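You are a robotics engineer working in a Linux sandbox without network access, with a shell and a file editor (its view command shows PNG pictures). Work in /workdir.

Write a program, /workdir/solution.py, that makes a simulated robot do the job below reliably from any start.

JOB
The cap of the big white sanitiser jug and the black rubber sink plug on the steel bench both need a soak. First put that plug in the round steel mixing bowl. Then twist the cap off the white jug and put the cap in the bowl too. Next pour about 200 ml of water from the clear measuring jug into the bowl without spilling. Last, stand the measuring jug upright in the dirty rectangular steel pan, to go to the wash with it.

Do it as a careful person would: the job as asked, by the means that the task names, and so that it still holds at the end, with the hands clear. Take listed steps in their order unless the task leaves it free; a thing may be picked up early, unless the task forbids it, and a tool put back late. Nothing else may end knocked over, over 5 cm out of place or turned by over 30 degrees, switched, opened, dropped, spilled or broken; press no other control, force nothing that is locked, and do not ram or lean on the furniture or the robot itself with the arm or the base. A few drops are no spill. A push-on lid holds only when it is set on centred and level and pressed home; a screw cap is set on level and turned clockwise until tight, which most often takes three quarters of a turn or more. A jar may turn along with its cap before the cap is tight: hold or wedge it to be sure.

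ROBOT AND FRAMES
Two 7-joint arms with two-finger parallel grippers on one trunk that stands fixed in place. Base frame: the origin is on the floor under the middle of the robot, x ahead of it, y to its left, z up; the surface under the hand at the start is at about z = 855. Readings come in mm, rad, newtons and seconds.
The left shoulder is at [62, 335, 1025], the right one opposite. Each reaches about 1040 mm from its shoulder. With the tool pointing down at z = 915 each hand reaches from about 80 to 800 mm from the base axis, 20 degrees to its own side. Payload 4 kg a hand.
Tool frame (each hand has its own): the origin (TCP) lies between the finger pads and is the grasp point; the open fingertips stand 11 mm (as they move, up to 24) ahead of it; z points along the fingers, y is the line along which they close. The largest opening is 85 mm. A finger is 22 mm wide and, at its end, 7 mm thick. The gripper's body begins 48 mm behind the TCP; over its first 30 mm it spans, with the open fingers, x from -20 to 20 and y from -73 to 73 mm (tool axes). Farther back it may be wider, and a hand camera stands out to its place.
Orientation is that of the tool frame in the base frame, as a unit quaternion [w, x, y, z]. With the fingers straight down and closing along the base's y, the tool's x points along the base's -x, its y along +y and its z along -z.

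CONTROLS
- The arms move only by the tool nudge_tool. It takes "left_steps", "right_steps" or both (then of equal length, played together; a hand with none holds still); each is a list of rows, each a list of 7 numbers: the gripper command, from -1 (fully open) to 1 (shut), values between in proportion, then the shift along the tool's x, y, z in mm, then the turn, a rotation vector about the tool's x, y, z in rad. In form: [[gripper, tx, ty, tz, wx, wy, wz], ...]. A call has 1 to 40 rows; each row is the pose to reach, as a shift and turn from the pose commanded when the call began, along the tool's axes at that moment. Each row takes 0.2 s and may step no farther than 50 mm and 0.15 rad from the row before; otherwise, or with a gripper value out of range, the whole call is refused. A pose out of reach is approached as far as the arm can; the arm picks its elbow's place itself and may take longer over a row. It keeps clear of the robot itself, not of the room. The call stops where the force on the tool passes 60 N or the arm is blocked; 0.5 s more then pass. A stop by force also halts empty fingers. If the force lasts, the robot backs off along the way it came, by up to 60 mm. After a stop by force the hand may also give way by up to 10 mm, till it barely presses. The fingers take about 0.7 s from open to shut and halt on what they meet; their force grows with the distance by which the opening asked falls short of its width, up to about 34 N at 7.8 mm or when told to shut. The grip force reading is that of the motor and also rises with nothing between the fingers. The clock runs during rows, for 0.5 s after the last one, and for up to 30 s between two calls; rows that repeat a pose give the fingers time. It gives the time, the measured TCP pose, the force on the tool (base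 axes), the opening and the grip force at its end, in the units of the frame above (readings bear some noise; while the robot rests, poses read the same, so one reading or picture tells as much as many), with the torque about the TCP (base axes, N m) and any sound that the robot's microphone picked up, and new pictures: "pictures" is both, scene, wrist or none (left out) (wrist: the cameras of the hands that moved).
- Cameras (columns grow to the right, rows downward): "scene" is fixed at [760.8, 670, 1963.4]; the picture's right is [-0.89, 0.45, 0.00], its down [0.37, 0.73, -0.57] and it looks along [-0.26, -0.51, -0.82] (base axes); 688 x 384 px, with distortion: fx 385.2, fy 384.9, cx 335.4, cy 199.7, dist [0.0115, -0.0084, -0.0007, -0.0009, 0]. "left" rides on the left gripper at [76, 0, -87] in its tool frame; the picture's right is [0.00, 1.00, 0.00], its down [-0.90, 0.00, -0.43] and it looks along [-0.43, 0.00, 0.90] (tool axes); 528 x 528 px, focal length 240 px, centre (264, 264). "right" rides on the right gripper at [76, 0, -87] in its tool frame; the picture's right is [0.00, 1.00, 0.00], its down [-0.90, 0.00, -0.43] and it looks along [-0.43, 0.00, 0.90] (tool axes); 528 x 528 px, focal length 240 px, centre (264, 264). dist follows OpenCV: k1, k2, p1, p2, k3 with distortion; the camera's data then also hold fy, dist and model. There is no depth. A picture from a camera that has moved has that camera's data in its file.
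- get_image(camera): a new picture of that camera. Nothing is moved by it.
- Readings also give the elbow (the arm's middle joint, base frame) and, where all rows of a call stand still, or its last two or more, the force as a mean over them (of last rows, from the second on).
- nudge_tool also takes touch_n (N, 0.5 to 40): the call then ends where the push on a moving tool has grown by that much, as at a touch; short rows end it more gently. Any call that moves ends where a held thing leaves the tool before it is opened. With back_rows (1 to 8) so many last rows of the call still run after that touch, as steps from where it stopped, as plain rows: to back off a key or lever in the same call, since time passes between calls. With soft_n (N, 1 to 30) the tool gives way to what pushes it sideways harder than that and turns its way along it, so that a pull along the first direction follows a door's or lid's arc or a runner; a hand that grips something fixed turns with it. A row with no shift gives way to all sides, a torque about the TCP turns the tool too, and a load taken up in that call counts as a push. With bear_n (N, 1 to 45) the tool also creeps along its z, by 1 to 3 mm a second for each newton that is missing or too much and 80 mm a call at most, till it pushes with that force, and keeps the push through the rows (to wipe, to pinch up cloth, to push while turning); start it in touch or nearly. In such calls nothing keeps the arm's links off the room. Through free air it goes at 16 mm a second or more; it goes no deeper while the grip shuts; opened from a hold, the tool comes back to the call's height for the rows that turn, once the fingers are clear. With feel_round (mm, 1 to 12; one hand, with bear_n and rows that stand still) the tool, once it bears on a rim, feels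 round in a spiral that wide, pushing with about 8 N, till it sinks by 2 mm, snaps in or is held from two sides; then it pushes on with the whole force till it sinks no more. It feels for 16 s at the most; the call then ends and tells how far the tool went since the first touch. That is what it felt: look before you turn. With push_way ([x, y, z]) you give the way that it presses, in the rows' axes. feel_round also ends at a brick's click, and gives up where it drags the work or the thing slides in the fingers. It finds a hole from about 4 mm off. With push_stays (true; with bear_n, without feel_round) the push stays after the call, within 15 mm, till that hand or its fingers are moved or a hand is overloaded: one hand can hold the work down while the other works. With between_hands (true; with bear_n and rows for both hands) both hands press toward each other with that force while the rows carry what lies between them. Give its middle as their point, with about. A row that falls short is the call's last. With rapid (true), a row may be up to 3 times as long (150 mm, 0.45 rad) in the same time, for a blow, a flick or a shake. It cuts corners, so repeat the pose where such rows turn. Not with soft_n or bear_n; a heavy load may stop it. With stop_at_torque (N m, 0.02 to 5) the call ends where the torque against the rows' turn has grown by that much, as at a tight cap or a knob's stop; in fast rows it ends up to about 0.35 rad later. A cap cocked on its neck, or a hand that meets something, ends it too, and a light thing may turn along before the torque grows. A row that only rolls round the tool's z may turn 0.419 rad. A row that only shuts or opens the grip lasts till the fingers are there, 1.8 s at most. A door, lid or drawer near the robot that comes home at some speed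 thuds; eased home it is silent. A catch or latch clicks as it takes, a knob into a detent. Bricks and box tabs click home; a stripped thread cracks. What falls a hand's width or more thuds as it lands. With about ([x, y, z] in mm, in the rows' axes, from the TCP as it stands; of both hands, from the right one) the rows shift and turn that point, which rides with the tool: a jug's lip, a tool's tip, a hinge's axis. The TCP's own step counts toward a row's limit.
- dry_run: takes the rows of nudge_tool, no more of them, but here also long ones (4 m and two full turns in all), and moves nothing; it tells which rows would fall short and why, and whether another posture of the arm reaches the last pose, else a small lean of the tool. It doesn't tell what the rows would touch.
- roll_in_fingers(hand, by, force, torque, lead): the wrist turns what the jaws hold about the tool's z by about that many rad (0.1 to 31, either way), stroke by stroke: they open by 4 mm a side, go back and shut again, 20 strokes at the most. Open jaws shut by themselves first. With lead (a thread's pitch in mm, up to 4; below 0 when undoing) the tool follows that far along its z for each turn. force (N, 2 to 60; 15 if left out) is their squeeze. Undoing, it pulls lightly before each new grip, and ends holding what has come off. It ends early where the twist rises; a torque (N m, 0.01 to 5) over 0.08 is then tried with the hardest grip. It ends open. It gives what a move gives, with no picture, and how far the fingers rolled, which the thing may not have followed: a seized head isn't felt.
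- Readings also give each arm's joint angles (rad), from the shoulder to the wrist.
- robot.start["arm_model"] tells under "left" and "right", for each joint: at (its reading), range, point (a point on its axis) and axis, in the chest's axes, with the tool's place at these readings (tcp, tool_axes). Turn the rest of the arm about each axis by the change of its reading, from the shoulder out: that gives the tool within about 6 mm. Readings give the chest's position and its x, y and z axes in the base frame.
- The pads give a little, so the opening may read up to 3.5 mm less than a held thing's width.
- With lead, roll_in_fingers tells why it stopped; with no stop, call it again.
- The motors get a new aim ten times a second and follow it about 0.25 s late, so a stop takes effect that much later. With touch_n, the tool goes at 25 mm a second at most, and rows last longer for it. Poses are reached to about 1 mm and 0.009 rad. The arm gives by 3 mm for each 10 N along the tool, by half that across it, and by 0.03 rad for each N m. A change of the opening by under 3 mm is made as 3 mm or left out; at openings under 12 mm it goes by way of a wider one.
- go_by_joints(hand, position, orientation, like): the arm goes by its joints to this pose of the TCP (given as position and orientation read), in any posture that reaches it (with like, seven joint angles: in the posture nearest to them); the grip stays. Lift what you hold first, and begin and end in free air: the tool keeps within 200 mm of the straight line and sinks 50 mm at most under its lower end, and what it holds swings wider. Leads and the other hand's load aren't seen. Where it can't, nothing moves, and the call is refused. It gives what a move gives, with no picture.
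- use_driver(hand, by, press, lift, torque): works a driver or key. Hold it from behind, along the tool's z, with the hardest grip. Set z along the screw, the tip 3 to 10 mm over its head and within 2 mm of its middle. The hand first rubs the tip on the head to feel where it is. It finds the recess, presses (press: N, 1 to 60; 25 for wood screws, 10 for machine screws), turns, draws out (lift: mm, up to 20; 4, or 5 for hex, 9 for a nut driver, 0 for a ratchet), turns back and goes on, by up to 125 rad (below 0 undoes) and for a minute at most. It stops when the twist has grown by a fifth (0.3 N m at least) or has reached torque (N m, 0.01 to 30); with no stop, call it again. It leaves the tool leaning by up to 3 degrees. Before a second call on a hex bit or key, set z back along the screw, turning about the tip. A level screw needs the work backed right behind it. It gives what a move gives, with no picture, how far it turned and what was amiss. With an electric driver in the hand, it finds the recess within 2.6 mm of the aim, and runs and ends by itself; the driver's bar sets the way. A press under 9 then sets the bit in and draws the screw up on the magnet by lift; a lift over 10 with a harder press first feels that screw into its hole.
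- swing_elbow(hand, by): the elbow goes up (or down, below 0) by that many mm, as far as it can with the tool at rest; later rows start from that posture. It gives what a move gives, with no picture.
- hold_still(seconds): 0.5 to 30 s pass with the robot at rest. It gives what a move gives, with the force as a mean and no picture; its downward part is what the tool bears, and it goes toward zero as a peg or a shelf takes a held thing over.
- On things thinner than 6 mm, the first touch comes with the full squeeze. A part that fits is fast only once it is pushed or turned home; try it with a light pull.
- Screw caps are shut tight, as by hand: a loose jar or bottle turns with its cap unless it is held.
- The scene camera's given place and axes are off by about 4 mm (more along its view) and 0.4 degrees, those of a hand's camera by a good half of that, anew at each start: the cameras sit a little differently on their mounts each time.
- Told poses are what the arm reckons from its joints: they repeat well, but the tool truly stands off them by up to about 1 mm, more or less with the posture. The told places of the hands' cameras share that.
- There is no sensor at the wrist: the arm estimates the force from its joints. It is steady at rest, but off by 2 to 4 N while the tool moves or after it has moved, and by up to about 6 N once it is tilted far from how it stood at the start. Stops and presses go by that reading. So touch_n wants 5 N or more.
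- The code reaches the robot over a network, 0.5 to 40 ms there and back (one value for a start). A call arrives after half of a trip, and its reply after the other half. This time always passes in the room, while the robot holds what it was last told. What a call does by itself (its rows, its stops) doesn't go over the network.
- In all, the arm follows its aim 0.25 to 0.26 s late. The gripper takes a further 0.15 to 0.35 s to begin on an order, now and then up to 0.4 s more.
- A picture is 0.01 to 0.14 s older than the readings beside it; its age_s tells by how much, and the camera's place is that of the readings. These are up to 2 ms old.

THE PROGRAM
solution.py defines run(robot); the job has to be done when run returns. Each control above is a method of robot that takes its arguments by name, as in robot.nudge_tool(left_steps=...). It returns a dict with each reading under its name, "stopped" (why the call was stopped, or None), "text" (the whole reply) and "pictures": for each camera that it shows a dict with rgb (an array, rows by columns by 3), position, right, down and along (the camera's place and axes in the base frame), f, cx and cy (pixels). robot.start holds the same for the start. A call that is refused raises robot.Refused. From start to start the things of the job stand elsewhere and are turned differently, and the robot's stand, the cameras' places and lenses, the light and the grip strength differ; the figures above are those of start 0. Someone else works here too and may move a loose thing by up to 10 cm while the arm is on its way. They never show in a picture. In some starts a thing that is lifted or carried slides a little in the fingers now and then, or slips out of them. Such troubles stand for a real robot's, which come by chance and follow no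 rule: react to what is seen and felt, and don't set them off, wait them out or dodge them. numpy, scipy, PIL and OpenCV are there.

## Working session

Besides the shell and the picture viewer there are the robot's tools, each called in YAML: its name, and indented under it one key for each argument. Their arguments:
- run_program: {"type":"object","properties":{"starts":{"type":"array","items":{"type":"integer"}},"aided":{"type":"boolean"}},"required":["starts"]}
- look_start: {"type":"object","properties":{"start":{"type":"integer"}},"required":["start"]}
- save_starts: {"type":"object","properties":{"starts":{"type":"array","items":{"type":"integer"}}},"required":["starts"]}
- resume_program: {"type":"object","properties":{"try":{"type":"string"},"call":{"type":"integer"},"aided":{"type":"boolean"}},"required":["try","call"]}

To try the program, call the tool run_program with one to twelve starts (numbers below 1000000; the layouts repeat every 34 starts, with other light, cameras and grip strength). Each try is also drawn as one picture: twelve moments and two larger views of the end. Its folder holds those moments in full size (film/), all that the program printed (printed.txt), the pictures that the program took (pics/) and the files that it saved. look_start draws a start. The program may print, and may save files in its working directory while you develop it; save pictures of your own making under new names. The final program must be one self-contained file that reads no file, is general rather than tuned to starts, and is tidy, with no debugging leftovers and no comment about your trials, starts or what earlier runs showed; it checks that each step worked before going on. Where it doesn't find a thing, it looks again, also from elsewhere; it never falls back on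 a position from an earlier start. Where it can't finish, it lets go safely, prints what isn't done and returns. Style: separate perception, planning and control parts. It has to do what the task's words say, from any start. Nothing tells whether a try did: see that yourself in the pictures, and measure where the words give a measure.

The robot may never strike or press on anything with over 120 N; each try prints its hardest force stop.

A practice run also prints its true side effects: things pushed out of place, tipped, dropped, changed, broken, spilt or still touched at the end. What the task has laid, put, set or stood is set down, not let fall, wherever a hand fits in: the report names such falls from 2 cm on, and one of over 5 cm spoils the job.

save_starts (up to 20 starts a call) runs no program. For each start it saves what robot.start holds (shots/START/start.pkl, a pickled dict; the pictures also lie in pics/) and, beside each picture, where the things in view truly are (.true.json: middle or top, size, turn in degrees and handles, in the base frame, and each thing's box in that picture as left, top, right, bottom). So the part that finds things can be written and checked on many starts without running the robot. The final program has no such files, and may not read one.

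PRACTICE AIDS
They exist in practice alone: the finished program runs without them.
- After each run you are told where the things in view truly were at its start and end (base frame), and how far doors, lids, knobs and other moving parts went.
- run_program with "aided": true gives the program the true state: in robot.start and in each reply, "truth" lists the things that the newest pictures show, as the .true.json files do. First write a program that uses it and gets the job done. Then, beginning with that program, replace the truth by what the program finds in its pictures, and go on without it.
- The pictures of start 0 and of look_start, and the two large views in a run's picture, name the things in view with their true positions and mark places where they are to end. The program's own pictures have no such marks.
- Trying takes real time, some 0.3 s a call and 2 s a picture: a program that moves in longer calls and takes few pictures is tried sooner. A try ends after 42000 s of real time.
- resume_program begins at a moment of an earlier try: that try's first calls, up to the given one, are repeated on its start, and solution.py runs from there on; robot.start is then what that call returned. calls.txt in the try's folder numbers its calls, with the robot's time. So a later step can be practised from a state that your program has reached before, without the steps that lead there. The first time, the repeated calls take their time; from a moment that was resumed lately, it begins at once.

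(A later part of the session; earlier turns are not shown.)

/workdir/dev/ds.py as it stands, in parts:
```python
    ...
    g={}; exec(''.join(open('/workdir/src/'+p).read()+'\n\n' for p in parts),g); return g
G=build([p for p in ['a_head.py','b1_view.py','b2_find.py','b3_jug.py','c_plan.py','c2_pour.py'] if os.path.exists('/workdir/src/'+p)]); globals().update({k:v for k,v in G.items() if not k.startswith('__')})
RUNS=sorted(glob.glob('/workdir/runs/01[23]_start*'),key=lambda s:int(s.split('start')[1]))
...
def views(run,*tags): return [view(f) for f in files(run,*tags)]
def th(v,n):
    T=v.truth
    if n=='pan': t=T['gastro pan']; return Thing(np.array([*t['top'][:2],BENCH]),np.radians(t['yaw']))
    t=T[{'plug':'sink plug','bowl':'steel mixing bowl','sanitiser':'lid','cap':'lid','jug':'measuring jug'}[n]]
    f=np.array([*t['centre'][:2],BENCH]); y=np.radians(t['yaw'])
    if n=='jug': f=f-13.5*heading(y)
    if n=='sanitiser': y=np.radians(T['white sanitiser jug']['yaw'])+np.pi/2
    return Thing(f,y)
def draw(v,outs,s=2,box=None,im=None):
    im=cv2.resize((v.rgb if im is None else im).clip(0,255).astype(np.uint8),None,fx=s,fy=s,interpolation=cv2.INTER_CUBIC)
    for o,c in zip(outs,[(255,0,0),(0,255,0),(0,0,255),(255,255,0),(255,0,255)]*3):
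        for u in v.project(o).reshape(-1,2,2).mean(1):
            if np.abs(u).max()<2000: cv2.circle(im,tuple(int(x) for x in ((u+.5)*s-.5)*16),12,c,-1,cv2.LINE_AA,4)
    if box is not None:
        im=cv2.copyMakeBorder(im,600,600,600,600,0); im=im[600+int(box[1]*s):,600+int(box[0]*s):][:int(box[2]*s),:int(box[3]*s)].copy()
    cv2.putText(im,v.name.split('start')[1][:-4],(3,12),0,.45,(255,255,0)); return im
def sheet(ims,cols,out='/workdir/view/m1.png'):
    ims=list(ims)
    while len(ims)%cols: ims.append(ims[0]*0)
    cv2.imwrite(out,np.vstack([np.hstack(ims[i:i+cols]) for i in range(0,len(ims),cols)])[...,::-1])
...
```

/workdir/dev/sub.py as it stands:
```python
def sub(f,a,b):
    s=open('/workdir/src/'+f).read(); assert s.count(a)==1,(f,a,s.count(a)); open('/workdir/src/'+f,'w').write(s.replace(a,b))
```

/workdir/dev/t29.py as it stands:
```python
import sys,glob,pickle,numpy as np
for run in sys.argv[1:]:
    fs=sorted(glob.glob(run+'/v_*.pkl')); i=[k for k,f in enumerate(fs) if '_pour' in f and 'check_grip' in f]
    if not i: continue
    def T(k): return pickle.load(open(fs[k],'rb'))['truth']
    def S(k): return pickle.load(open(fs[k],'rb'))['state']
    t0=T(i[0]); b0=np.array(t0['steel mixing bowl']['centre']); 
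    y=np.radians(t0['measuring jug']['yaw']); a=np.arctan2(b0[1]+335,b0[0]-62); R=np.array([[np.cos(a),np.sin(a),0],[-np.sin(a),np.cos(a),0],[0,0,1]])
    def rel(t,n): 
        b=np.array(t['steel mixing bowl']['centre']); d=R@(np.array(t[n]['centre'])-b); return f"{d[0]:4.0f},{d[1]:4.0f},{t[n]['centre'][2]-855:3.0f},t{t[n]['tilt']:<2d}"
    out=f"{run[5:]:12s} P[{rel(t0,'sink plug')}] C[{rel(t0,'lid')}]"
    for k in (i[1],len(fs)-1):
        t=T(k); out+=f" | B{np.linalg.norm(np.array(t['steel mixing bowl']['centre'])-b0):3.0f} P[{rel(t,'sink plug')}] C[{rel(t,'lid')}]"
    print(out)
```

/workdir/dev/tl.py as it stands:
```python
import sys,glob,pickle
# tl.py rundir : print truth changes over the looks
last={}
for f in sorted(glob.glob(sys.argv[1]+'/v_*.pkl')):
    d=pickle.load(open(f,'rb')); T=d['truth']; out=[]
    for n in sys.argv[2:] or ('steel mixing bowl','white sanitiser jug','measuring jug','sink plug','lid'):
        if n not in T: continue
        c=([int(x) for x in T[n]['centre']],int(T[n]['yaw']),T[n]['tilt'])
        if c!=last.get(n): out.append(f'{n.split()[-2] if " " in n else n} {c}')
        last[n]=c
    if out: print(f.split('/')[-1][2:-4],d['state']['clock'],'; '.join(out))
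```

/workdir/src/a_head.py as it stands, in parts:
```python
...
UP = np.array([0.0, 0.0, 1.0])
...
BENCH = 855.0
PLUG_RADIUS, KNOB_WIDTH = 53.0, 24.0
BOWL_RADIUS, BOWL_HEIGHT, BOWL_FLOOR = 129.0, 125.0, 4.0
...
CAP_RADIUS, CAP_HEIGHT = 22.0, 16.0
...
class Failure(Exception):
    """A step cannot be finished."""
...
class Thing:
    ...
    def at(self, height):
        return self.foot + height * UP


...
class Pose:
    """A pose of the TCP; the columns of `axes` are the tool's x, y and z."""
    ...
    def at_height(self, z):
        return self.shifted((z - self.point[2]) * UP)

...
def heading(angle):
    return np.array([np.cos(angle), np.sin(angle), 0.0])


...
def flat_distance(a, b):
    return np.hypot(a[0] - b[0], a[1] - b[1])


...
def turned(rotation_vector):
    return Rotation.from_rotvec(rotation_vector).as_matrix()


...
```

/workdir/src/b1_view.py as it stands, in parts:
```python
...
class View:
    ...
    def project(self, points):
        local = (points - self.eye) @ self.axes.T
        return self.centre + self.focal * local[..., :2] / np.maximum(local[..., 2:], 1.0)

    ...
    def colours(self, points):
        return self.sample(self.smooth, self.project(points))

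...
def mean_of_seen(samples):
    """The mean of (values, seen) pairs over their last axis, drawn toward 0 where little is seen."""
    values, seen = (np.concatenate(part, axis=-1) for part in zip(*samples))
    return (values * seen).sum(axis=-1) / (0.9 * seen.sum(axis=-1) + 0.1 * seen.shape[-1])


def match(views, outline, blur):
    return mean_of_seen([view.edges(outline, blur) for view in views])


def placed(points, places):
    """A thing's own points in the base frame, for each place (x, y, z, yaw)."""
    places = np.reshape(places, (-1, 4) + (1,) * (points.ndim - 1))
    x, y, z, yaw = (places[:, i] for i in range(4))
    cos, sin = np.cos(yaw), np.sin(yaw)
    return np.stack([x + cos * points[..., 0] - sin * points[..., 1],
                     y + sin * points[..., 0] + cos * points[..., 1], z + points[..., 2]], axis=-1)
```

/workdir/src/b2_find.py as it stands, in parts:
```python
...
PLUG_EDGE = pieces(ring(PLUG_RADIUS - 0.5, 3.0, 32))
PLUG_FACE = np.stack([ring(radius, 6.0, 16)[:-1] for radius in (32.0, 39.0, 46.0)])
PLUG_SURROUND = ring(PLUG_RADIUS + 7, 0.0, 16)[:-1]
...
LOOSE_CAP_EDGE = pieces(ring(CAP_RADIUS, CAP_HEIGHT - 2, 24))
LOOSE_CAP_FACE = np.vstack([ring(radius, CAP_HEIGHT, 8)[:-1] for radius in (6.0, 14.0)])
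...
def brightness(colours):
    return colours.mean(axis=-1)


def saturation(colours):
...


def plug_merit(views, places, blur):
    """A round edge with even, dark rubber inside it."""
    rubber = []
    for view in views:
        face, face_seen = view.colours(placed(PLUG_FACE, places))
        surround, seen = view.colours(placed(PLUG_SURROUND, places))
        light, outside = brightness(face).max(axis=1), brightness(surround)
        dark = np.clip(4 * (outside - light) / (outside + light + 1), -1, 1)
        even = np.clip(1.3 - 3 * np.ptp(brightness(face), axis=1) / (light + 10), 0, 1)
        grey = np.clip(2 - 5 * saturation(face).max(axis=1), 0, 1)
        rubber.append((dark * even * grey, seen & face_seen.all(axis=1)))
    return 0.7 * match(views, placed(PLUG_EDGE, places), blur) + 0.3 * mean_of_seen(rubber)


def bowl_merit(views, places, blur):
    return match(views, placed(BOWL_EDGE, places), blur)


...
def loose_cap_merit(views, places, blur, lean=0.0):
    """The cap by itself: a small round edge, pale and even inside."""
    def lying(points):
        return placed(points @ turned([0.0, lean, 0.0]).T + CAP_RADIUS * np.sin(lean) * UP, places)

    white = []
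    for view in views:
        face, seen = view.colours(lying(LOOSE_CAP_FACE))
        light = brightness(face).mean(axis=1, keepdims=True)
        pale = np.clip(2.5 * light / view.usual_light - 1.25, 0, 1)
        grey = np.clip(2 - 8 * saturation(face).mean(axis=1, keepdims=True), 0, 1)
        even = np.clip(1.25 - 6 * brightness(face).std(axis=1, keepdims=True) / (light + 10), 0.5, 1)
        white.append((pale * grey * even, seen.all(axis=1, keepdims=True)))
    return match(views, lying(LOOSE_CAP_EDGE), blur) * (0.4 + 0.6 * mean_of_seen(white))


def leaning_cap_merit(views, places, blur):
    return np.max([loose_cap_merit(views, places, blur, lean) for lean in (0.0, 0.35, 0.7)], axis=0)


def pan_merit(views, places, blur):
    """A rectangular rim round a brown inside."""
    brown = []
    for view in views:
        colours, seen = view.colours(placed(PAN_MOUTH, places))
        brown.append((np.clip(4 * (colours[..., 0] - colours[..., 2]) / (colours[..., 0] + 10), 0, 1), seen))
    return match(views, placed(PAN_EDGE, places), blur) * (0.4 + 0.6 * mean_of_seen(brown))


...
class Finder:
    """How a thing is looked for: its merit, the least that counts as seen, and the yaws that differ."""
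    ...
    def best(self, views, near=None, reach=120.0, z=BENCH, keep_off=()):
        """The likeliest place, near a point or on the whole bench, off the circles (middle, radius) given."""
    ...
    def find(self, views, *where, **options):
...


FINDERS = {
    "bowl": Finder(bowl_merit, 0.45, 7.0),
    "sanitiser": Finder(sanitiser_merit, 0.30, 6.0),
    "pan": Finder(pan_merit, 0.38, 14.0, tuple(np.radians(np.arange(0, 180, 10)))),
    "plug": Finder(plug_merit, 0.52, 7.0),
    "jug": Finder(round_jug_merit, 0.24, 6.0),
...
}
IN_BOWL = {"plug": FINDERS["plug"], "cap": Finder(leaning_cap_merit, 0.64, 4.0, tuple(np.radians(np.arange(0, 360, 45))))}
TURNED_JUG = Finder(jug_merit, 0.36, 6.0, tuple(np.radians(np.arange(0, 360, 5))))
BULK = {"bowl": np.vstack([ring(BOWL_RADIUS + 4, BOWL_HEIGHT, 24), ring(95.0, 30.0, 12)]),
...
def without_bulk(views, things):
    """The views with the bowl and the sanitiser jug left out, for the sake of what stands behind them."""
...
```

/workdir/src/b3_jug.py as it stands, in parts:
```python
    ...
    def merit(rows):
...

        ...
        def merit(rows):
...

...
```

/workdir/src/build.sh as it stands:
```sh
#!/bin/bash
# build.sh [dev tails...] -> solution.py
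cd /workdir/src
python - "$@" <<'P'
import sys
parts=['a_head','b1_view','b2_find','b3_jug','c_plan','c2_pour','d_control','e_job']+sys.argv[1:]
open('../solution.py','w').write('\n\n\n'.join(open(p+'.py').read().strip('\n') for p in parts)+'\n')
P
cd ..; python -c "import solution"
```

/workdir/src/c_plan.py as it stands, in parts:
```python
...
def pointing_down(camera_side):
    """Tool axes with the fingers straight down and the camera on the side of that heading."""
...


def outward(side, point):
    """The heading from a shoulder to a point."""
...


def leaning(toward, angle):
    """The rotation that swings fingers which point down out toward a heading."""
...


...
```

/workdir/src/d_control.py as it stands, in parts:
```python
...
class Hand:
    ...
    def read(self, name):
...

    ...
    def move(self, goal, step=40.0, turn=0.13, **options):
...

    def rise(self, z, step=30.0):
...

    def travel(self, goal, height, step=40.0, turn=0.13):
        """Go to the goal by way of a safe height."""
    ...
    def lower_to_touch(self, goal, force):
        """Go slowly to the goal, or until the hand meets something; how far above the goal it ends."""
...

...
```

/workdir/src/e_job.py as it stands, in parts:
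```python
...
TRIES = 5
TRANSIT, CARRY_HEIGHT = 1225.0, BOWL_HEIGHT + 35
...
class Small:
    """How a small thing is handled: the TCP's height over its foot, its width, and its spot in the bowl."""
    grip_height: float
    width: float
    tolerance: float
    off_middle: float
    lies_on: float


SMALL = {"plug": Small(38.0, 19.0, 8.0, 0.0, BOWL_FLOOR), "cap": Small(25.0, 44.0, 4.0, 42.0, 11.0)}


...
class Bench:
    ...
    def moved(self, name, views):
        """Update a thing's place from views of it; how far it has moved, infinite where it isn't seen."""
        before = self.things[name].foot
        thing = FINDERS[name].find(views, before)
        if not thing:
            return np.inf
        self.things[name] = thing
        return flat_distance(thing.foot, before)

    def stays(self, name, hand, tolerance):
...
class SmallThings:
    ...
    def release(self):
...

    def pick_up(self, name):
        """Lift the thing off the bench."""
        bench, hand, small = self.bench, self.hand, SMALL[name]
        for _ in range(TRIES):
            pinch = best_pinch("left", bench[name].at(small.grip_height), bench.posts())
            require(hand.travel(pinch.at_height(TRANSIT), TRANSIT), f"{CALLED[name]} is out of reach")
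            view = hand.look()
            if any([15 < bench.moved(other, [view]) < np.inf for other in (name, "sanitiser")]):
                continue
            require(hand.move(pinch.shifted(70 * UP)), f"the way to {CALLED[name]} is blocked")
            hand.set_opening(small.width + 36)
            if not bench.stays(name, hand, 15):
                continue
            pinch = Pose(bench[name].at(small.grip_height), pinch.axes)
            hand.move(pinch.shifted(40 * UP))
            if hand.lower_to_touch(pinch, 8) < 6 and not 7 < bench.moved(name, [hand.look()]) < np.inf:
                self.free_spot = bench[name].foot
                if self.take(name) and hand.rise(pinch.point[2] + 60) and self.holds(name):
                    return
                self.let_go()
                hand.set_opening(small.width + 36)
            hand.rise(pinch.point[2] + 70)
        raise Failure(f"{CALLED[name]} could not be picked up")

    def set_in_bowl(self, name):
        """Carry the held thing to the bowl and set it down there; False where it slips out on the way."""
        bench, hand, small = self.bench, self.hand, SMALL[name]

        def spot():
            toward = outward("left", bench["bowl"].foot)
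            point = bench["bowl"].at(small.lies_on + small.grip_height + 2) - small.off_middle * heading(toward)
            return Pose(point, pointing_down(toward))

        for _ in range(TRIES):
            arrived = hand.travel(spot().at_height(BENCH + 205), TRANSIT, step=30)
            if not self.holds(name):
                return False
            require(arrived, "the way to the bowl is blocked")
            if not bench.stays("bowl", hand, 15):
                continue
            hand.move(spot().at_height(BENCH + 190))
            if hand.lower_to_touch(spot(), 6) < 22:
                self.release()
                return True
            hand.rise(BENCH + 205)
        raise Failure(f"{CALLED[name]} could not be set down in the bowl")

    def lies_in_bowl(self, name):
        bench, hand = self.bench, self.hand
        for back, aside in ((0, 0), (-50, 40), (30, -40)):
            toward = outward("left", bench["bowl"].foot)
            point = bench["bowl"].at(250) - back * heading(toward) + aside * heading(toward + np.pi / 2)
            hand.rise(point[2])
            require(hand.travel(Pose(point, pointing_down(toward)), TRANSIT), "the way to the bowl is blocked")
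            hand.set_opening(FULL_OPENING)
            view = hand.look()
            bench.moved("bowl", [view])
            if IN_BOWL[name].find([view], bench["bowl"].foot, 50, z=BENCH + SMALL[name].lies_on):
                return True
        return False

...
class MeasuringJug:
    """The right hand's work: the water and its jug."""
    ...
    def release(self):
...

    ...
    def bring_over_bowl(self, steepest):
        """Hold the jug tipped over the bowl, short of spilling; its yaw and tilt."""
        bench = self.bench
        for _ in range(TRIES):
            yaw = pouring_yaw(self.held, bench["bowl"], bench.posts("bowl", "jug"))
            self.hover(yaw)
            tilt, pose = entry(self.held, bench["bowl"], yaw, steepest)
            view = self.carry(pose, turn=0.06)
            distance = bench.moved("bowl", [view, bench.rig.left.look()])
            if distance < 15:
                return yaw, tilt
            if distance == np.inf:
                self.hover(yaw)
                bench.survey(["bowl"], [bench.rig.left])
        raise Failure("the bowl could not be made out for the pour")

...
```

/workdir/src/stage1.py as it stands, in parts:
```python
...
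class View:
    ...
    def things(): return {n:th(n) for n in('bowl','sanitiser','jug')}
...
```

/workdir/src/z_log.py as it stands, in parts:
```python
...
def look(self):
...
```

View /workdir/view/m1.png

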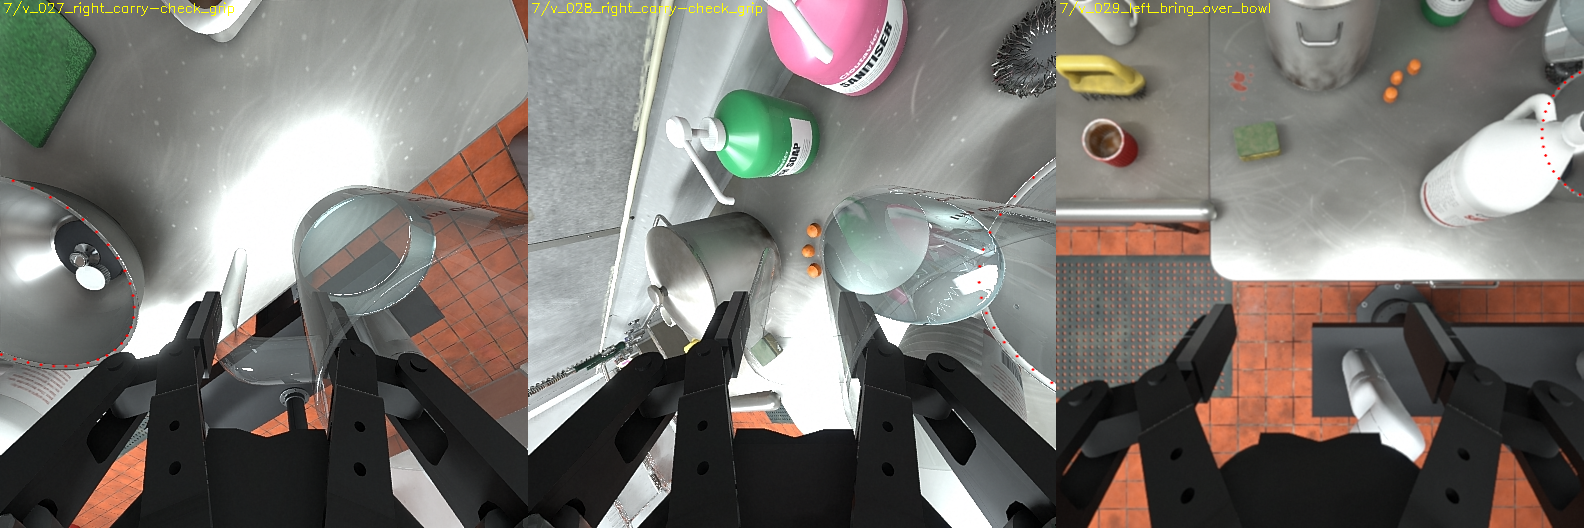

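```bash
cd /workdir; cp -r src src_021; python - <<'E'
import sys; sys.path.insert(0,'dev')
from sub import sub
sub('e_job.py','''        before = self.things[name].foot
        thing = FINDERS[name].find(views, before)
        if not thing:
            return np.inf
        self.things[name] = thing
        return flat_distance(thing.foot, before)
''','''        before, finder = self.things[name].foot, FINDERS[name]
        thing = finder.best(views, before)
        distance = flat_distance(thing.foot, before)
        if thing.score < finder.least * (0.5 if distance < 7 else 1):
            return np.inf
        self.things[name] = thing
        return distance
''')
sub('e_job.py','''        """Update a thing's place from views of it; how far it has moved, infinite where it isn't seen."""
''','''        """Update a thing's place from views of it; how far it has moved, infinite where it isn't seen.

        A fainter match will do to confirm the place that is already known.
        """
''')
sub('e_job.py','''            distance = bench.moved("bowl", [view, bench.rig.left.look()])
''','''            distance = bench.moved("bowl", without_bulk([view, bench.rig.left.look()], {"sanitiser": bench["sanitiser"]}))
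''')
sub('e_job.py','''    """How a small thing is handled: the TCP's height over its foot, its width, and its spot in the bowl."""
    grip_height: float
    width: float
    tolerance: float
    off_middle: float
    lies_on: float


SMALL = {"plug": Small(38.0, 19.0, 8.0, 0.0, BOWL_FLOOR), "cap": Small(25.0, 44.0, 4.0, 42.0, 11.0)}
''','''    """How a small thing is handled: the TCP's height over its foot, its width, and how it lies in the bowl."""
    grip_height: float
    width: float
    tolerance: float
    off_middle: float
    lies_on: float
    lean: float

    def foot_in(self, bowl):
        return bowl.at(self.lies_on) + self.off_middle * heading(outward("left", bowl.foot))

    def pose_in(self, bowl):
        toward = outward("left", bowl.foot)
        axes = leaning(toward, self.lean) @ pointing_down(toward)
        return Pose(self.foot_in(bowl) + 2 * UP - self.grip_height * axes[:, 2], axes)


# The plug is leaned on the bowl's wall, so that the water runs freely under it; the cap lies on the floor beside it.
SMALL = {"plug": Small(38.0, 19.0, 8.0, 48.0, 26.0, 0.43), "cap": Small(25.0, 44.0, 4.0, -30.0, BOWL_FLOOR, 0.0)}
''')
sub('e_job.py','''        def spot():
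            toward = outward("left", bench["bowl"].foot)
            point = bench["bowl"].at(small.lies_on + small.grip_height + 2) - small.off_middle * heading(toward)
            return Pose(point, pointing_down(toward))

        for _ in range(TRIES):
            arrived = hand.travel(spot().at_height(BENCH + 205), TRANSIT, step=30)
''','''        for _ in range(TRIES):
            arrived = hand.travel(small.pose_in(bench["bowl"]).at_height(BENCH + 215), TRANSIT, step=30)
''')
sub('e_job.py','''            hand.move(spot().at_height(BENCH + 190))
            if hand.lower_to_touch(spot(), 6) < 22:
                self.release()
                return True
            hand.rise(BENCH + 205)
''','''            spot = small.pose_in(bench["bowl"])
            hand.move(spot.at_height(BENCH + 200))
            if hand.lower_to_touch(spot, 6) < 22:
                self.release()
                return True
            hand.rise(BENCH + 215)
''')
sub('e_job.py','''        bench, hand, small = self.bench, self.hand, SMALL[name]

        for _ in range(TRIES):
            arrived''','''        bench, hand, small = self.bench, self.hand, SMALL[name]
        for _ in range(TRIES):
            arrived''')
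sub('e_job.py','''            if IN_BOWL[name].find([view], bench["bowl"].foot, 50, z=BENCH + SMALL[name].lies_on):''','''            if IN_BOWL[name].find([view], bench["bowl"].foot, 60, z=BENCH + BOWL_FLOOR + 2):''')
s=open('src/b2_find.py').read()
a=s.index('def plug_merit'); b=s.index('def bowl_merit')
s=s[:a]+'''def lying(points, places, radius, lean):
    """A round, flat thing's points at each place, with its edge on the side of the yaw raised by a lean."""
    return placed(points @ turned([0.0, -lean, 0.0]).T + radius * np.sin(lean) * UP, places)


def at_any_lean(merit, leans):
    return lambda views, places, blur: np.max([merit(views, places, blur, lean) for lean in leans], axis=0)


def plug_merit(views, places, blur, lean=0.0):
    """A round edge with even, dark rubber inside it."""
    rubber = []
    for view in views:
        face, face_seen = view.colours(lying(PLUG_FACE, places, PLUG_RADIUS, lean))
        surround, seen = view.colours(lying(PLUG_SURROUND, places, PLUG_RADIUS, lean))
        light, outside = brightness(face).max(axis=1), brightness(surround)
        dark = np.clip(4 * (outside - light) / (outside + light + 1), -1, 1)
        even = np.clip(1.3 - 3 * np.ptp(brightness(face), axis=1) / (light + 10), 0, 1)
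        grey = np.clip(2 - 5 * saturation(face).max(axis=1), 0, 1)
        rubber.append((dark * even * grey, seen & face_seen.all(axis=1)))
    return 0.7 * match(views, lying(PLUG_EDGE, places, PLUG_RADIUS, lean), blur) + 0.3 * mean_of_seen(rubber)


'''+s[b:]
a=s.index('def leaning_cap_merit'); b=s.index('def pan_merit')
s=s[:a]+s[b:]
open('src/b2_find.py','w').write(s)
sub('b2_find.py','''    def lying(points):
        return placed(points @ turned([0.0, lean, 0.0]).T + CAP_RADIUS * np.sin(lean) * UP, places)

''','')
sub('b2_find.py','lying(LOOSE_CAP_FACE)','lying(LOOSE_CAP_FACE, places, CAP_RADIUS, lean)')
sub('b2_find.py','lying(LOOSE_CAP_EDGE)','lying(LOOSE_CAP_EDGE, places, CAP_RADIUS, lean)')
sub('b2_find.py','''IN_BOWL = {"plug": FINDERS["plug"], "cap": Finder(leaning_cap_merit, 0.64, 4.0, tuple(np.radians(np.arange(0, 360, 45))))}
''','''EIGHT_WAYS = tuple(np.radians(np.arange(0, 360, 45)))
IN_BOWL = {"plug": Finder(at_any_lean(plug_merit, (0.0, 0.22, 0.44)), 0.52, 8.0, EIGHT_WAYS),
           "cap": Finder(at_any_lean(loose_cap_merit, (0.0, 0.35, 0.7)), 0.64, 4.0, EIGHT_WAYS)}
''')
E
cat > src/z_pre.py <<'E'
def _stop(self): raise Failure('no pour')
MeasuringJug.pour = _stop
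E
src/build.sh z_log z_pre
```

```text
(no output)
```

run_program:
  starts: [7,8,10,12]
  aided: true

```text
start 7: the program ran to its end; ended at 177 s after 98 calls; force stops 0; side effects: none; picture: runs/022_start7/film.png
truly, at the start (base frame, mm): sink plug middle [398.0, 472.0, 871.0], turned -24.0 degrees; steel mixing bowl middle [580.0, -97.0, 917.0], turned -90.0 degrees; white sanitiser jug middle [503.0, 130.0, 1001.0], turned -82.0 degrees; lid middle [501.0, 130.0, 1143.0], turned -82.0 degrees; measuring jug middle [397.0, -395.0, 927.0], turned 30.0 degrees; gastro pan top [710.0, -577.0, 859.0], turned -90.0 degrees
truly, at the end (base frame, mm): sink plug middle [609.0, -121.0, 894.0], turned -89.0 degrees; steel mixing bowl middle [580.0, -97.0, 917.0], turned -90.0 degrees; white sanitiser jug middle [503.0, 130.0, 1001.0], turned -82.0 degrees; lid middle [554.0, -75.0, 867.0], turned 69.0 degrees; measuring jug middle [397.0, -395.0, 927.0], turned 30.0 degrees; gastro pan top [710.0, -577.0, 859.0], turned -90.0 degrees
truly, parts that move: utensil drawer slides from 0 (shut) to 400 (open) mm: 0 at the start, 0 to 0 on the way, 0 at the end; cutlery drawer slides from 0 (shut) to 400 (open) mm: 0 at the start, 0 to 0 on the way, 0 at the end; towel drawer slides from 0 (shut) to 400 (open) mm: 0 at the start, 0 to 0 on the way, 0 at the end
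Stopped: no pour. Not done: pour the water; stand the measuring jug in the pan.

start 8: the program ran to its end; ended at 187 s after 100 calls; force stops 0; side effects: none; picture: runs/022_start8/film.png
truly, at the start (base frame, mm): sink plug middle [377.0, 468.0, 871.0], turned -178.0 degrees; steel mixing bowl middle [454.0, 67.0, 917.0], turned -90.0 degrees; white sanitiser jug middle [532.0, 484.0, 1001.0], turned 95.0 degrees; lid middle [534.0, 484.0, 1143.0], turned 95.0 degrees; measuring jug middle [443.0, -199.0, 927.0], turned -92.0 degrees; gastro pan top [662.0, -331.0, 859.0], turned -87.0 degrees; steam pan middle [662.0, -331.0, 905.0], turned -87.0 degrees
truly, at the end (base frame, mm): sink plug middle [477.0, 52.0, 889.0], turned -10.0 degrees; steel mixing bowl middle [454.0, 67.0, 917.0], turned -90.0 degrees; white sanitiser jug middle [532.0, 484.0, 1001.0], turned 95.0 degrees; lid middle [428.0, 87.0, 872.0], turned -149.0 degrees; measuring jug middle [443.0, -199.0, 927.0], turned -92.0 degrees; gastro pan top [662.0, -331.0, 859.0], turned -87.0 degrees
truly, parts that move: utensil drawer slides from 0 (shut) to 400 (open) mm: 0 at the start, 0 to 0 on the way, 0 at the end; sanitiser pump slides from 0 (shut) to 20 (open) mm: -0 at the start, -0 to -0 on the way, -0 at the end; towel drawer slides from 0 (shut) to 400 (open) mm: 0 at the start, 0 to 0 on the way, 0 at the end
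Stopped: no pour. Not done: pour the water; stand the measuring jug in the pan.

start 10: the program ran to its end; ended at 200 s after 118 calls; force stops 0; side effects: none; picture: runs/022_start10/film.png
truly, at the start (base frame, mm): sink plug middle [437.0, 534.0, 871.0], turned 99.0 degrees; steel mixing bowl middle [520.0, -30.0, 917.0], turned -90.0 degrees; white sanitiser jug middle [461.0, 213.0, 1001.0], turned 108.0 degrees; lid middle [463.0, 214.0, 1143.0], turned 108.0 degrees; measuring jug middle [400.0, -265.0, 927.0], turned -90.0 degrees; gastro pan top [624.0, -492.0, 859.0], turned 97.0 degrees
truly, at the end (base frame, mm): sink plug middle [544.0, -46.0, 890.0], turned 35.0 degrees; steel mixing bowl middle [520.0, -30.0, 917.0], turned -90.0 degrees; white sanitiser jug middle [461.0, 213.0, 1001.0], turned 109.0 degrees; lid middle [495.0, -4.0, 871.0], turned -101.0 degrees; measuring jug middle [400.0, -265.0, 927.0], turned -90.0 degrees; gastro pan top [624.0, -492.0, 859.0], turned 97.0 degrees
truly, parts that move: utensil drawer slides from 0 (shut) to 400 (open) mm: 0 at the start, 0 to 0 on the way, 0 at the end; sanitiser pump slides from 0 (shut) to 20 (open) mm: -0 at the start, -0 to -0 on the way, -0 at the end; towel drawer slides from 0 (shut) to 400 (open) mm: 0 at the start, 0 to 0 on the way, 0 at the end; cutlery drawer slides from 0 (shut) to 400 (open) mm: 0 at the start, 0 to 0 on the way, 0 at the end; dish soap pump slides from 0 (shut) to 20 (open) mm: -0 at the start, -0 to -0 on the way, -0 at the end
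Stopped: no pour. Not done: pour the water; stand the measuring jug in the pan.

start 12: the program ran to its end; ended at 192 s after 110 calls; force stops 0; side effects: none; picture: runs/022_start12/film.png
truly, at the start (base frame, mm): sink plug middle [338.0, 674.0, 871.0], turned -160.0 degrees; steel mixing bowl middle [410.0, 159.0, 917.0], turned -88.0 degrees; white sanitiser jug middle [360.0, 476.0, 1001.0], turned 96.0 degrees; lid middle [362.0, 476.0, 1143.0], turned 96.0 degrees; measuring jug middle [519.0, -83.0, 927.0], turned -18.0 degrees; gastro pan top [609.0, -397.0, 859.0], turned 158.0 degrees; steam pan middle [609.0, -397.0, 905.0], turned 158.0 degrees
truly, at the end (base frame, mm): sink plug middle [442.0, 146.0, 893.0], turned 116.0 degrees; steel mixing bowl middle [410.0, 159.0, 917.0], turned -88.0 degrees; white sanitiser jug middle [360.0, 475.0, 1001.0], turned 96.0 degrees; lid middle [382.0, 176.0, 867.0], turned -150.0 degrees; measuring jug middle [519.0, -83.0, 927.0], turned -18.0 degrees; gastro pan top [609.0, -397.0, 859.0], turned 158.0 degrees
truly, parts that move: utensil drawer slides from 0 (shut) to 400 (open) mm: 0 at the start, 0 to 0 on the way, 0 at the end; dish soap pump slides from 0 (shut) to 20 (open) mm: -0 at the start, -0 to -0 on the way, -0 at the end
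Stopped: no pour. Not done: pour the water; stand the measuring jug in the pan.
```

```bash
cd /workdir; for s in 7 8 10 12; do python dev/tl.py runs/022_start$s "sink plug" lid | grep -v -e "search" | cut -c1-120; grep -E "stop" runs/022_start$s/trace.txt | cut -c1-90; grep -A2 "look.*lies_in" runs/022_start$s/trace.txt | grep lambda; done; python - <<'E'
import sys; sys.path.insert(0,'/workdir/dev')
from ds import *
ims=[]
for s in (7,8,10,12):
    v=views(f'runs/022_start{s}','lies_in_bowl')[-1]; c=v.project(th(v,'bowl').at(10)); ims.append(draw(v,[],s=2,box=(c[0]-90,c[1]-90,180,180)))
sheet(ims,4)
E
```

```text
007_left_set_in_bowl-stays 69.2 sink ([609, -127, 1049], -90, 24)
008_left_lies_in_bowl 88.2 sink ([609, -121, 894], -89, 22)
013_left_set_in_bowl-stays 134.7 lid ([554, -75, 1060], 69, 2)
014_left_lies_in_bowl 154.5 lid ([554, -75, 867], 69, 0)
  find <lambda> [ 614.19 -124.12  861.  ] 319.92 0.77
  find <lambda> [551.31 -73.19 861.  ] 287.23 0.75
007_left_set_in_bowl-stays 76.5 sink ([486, 42, 1050], -8, 25)
008_left_lies_in_bowl 94.2 sink ([481, 50, 891], -9, 18)
009_left_centre_on_neck 103.3 sink ([477, 52, 889], -10, 16)
013_left_set_in_bowl-stays 144.1 lid ([430, 87, 1060], -151, 0)
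014_left_lies_in_bowl 164.9 lid ([428, 87, 872], -149, 13)
  find <lambda> [486.94  45.06 861.  ] 352.73 0.71
  find <lambda> [425.88  88.38 861.  ] 161.13 0.64
005_left_pick_up-stays 52.3 sink ([523, 567, 871], 98, 0)
009_left_set_in_bowl-stays 77.9 sink ([550, -51, 1050], 33, 24)
010_left_lies_in_bowl 96.1 sink ([544, -46, 890], 35, 17)
015_left_set_in_bowl-stays 144.8 lid ([494, -4, 1060], -101, 0)
016_left_lies_in_bowl 164.6 lid ([495, -4, 871], -101, 12)
  find <lambda> [549.94 -48.31 861.  ] 346.17 0.79
  find <lambda> [492.62  -0.88 861.  ] 319.92 0.58
  find <lambda> [498.81  -6.12 861.  ] 276.45 0.62
  find <lambda> [493.38  -1.62 861.  ] 290.39 0.82
007_left_set_in_bowl-stays 72.3 sink ([447, 137, 1050], 115, 25)
008_left_lies_in_bowl 90.8 sink ([442, 146, 893], 116, 21)
013_left_set_in_bowl-stays 138.7 lid ([379, 179, 1077], -156, 0)
014_left_lies_in_bowl 158.2 lid ([382, 176, 867], -150, 0)
  find <lambda> [445.62 143.62 861.  ] 364.22 0.72
  find <lambda> [377.31 179.19 861.  ] 179.06 0.6
  find <lambda> [377.88 179.56 861.  ] 244.69 0.61
  find <lambda> [377.69 179.94 861.  ] 120.23 0.83
```

View /workdir/view/m1.png

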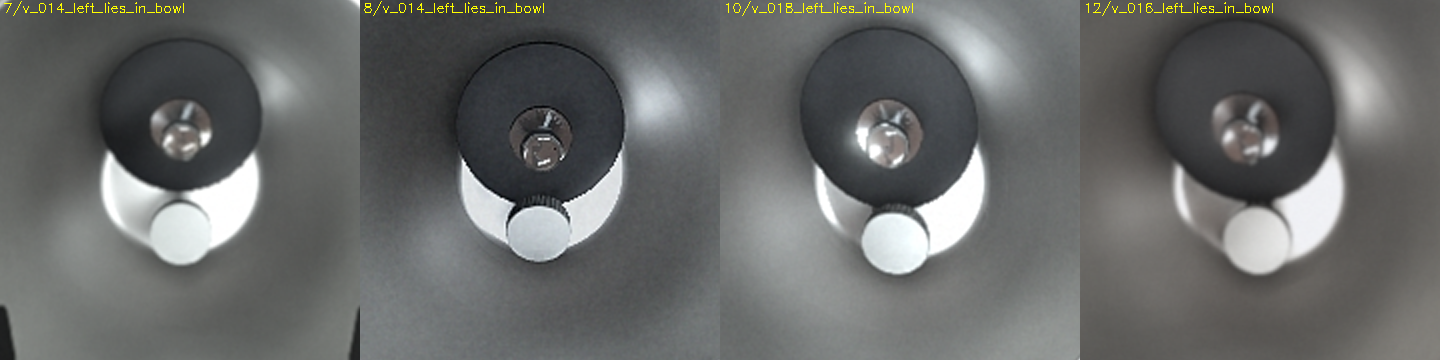

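```bash
cd /workdir; src/build.sh z_log
```

```text
(no output)
```

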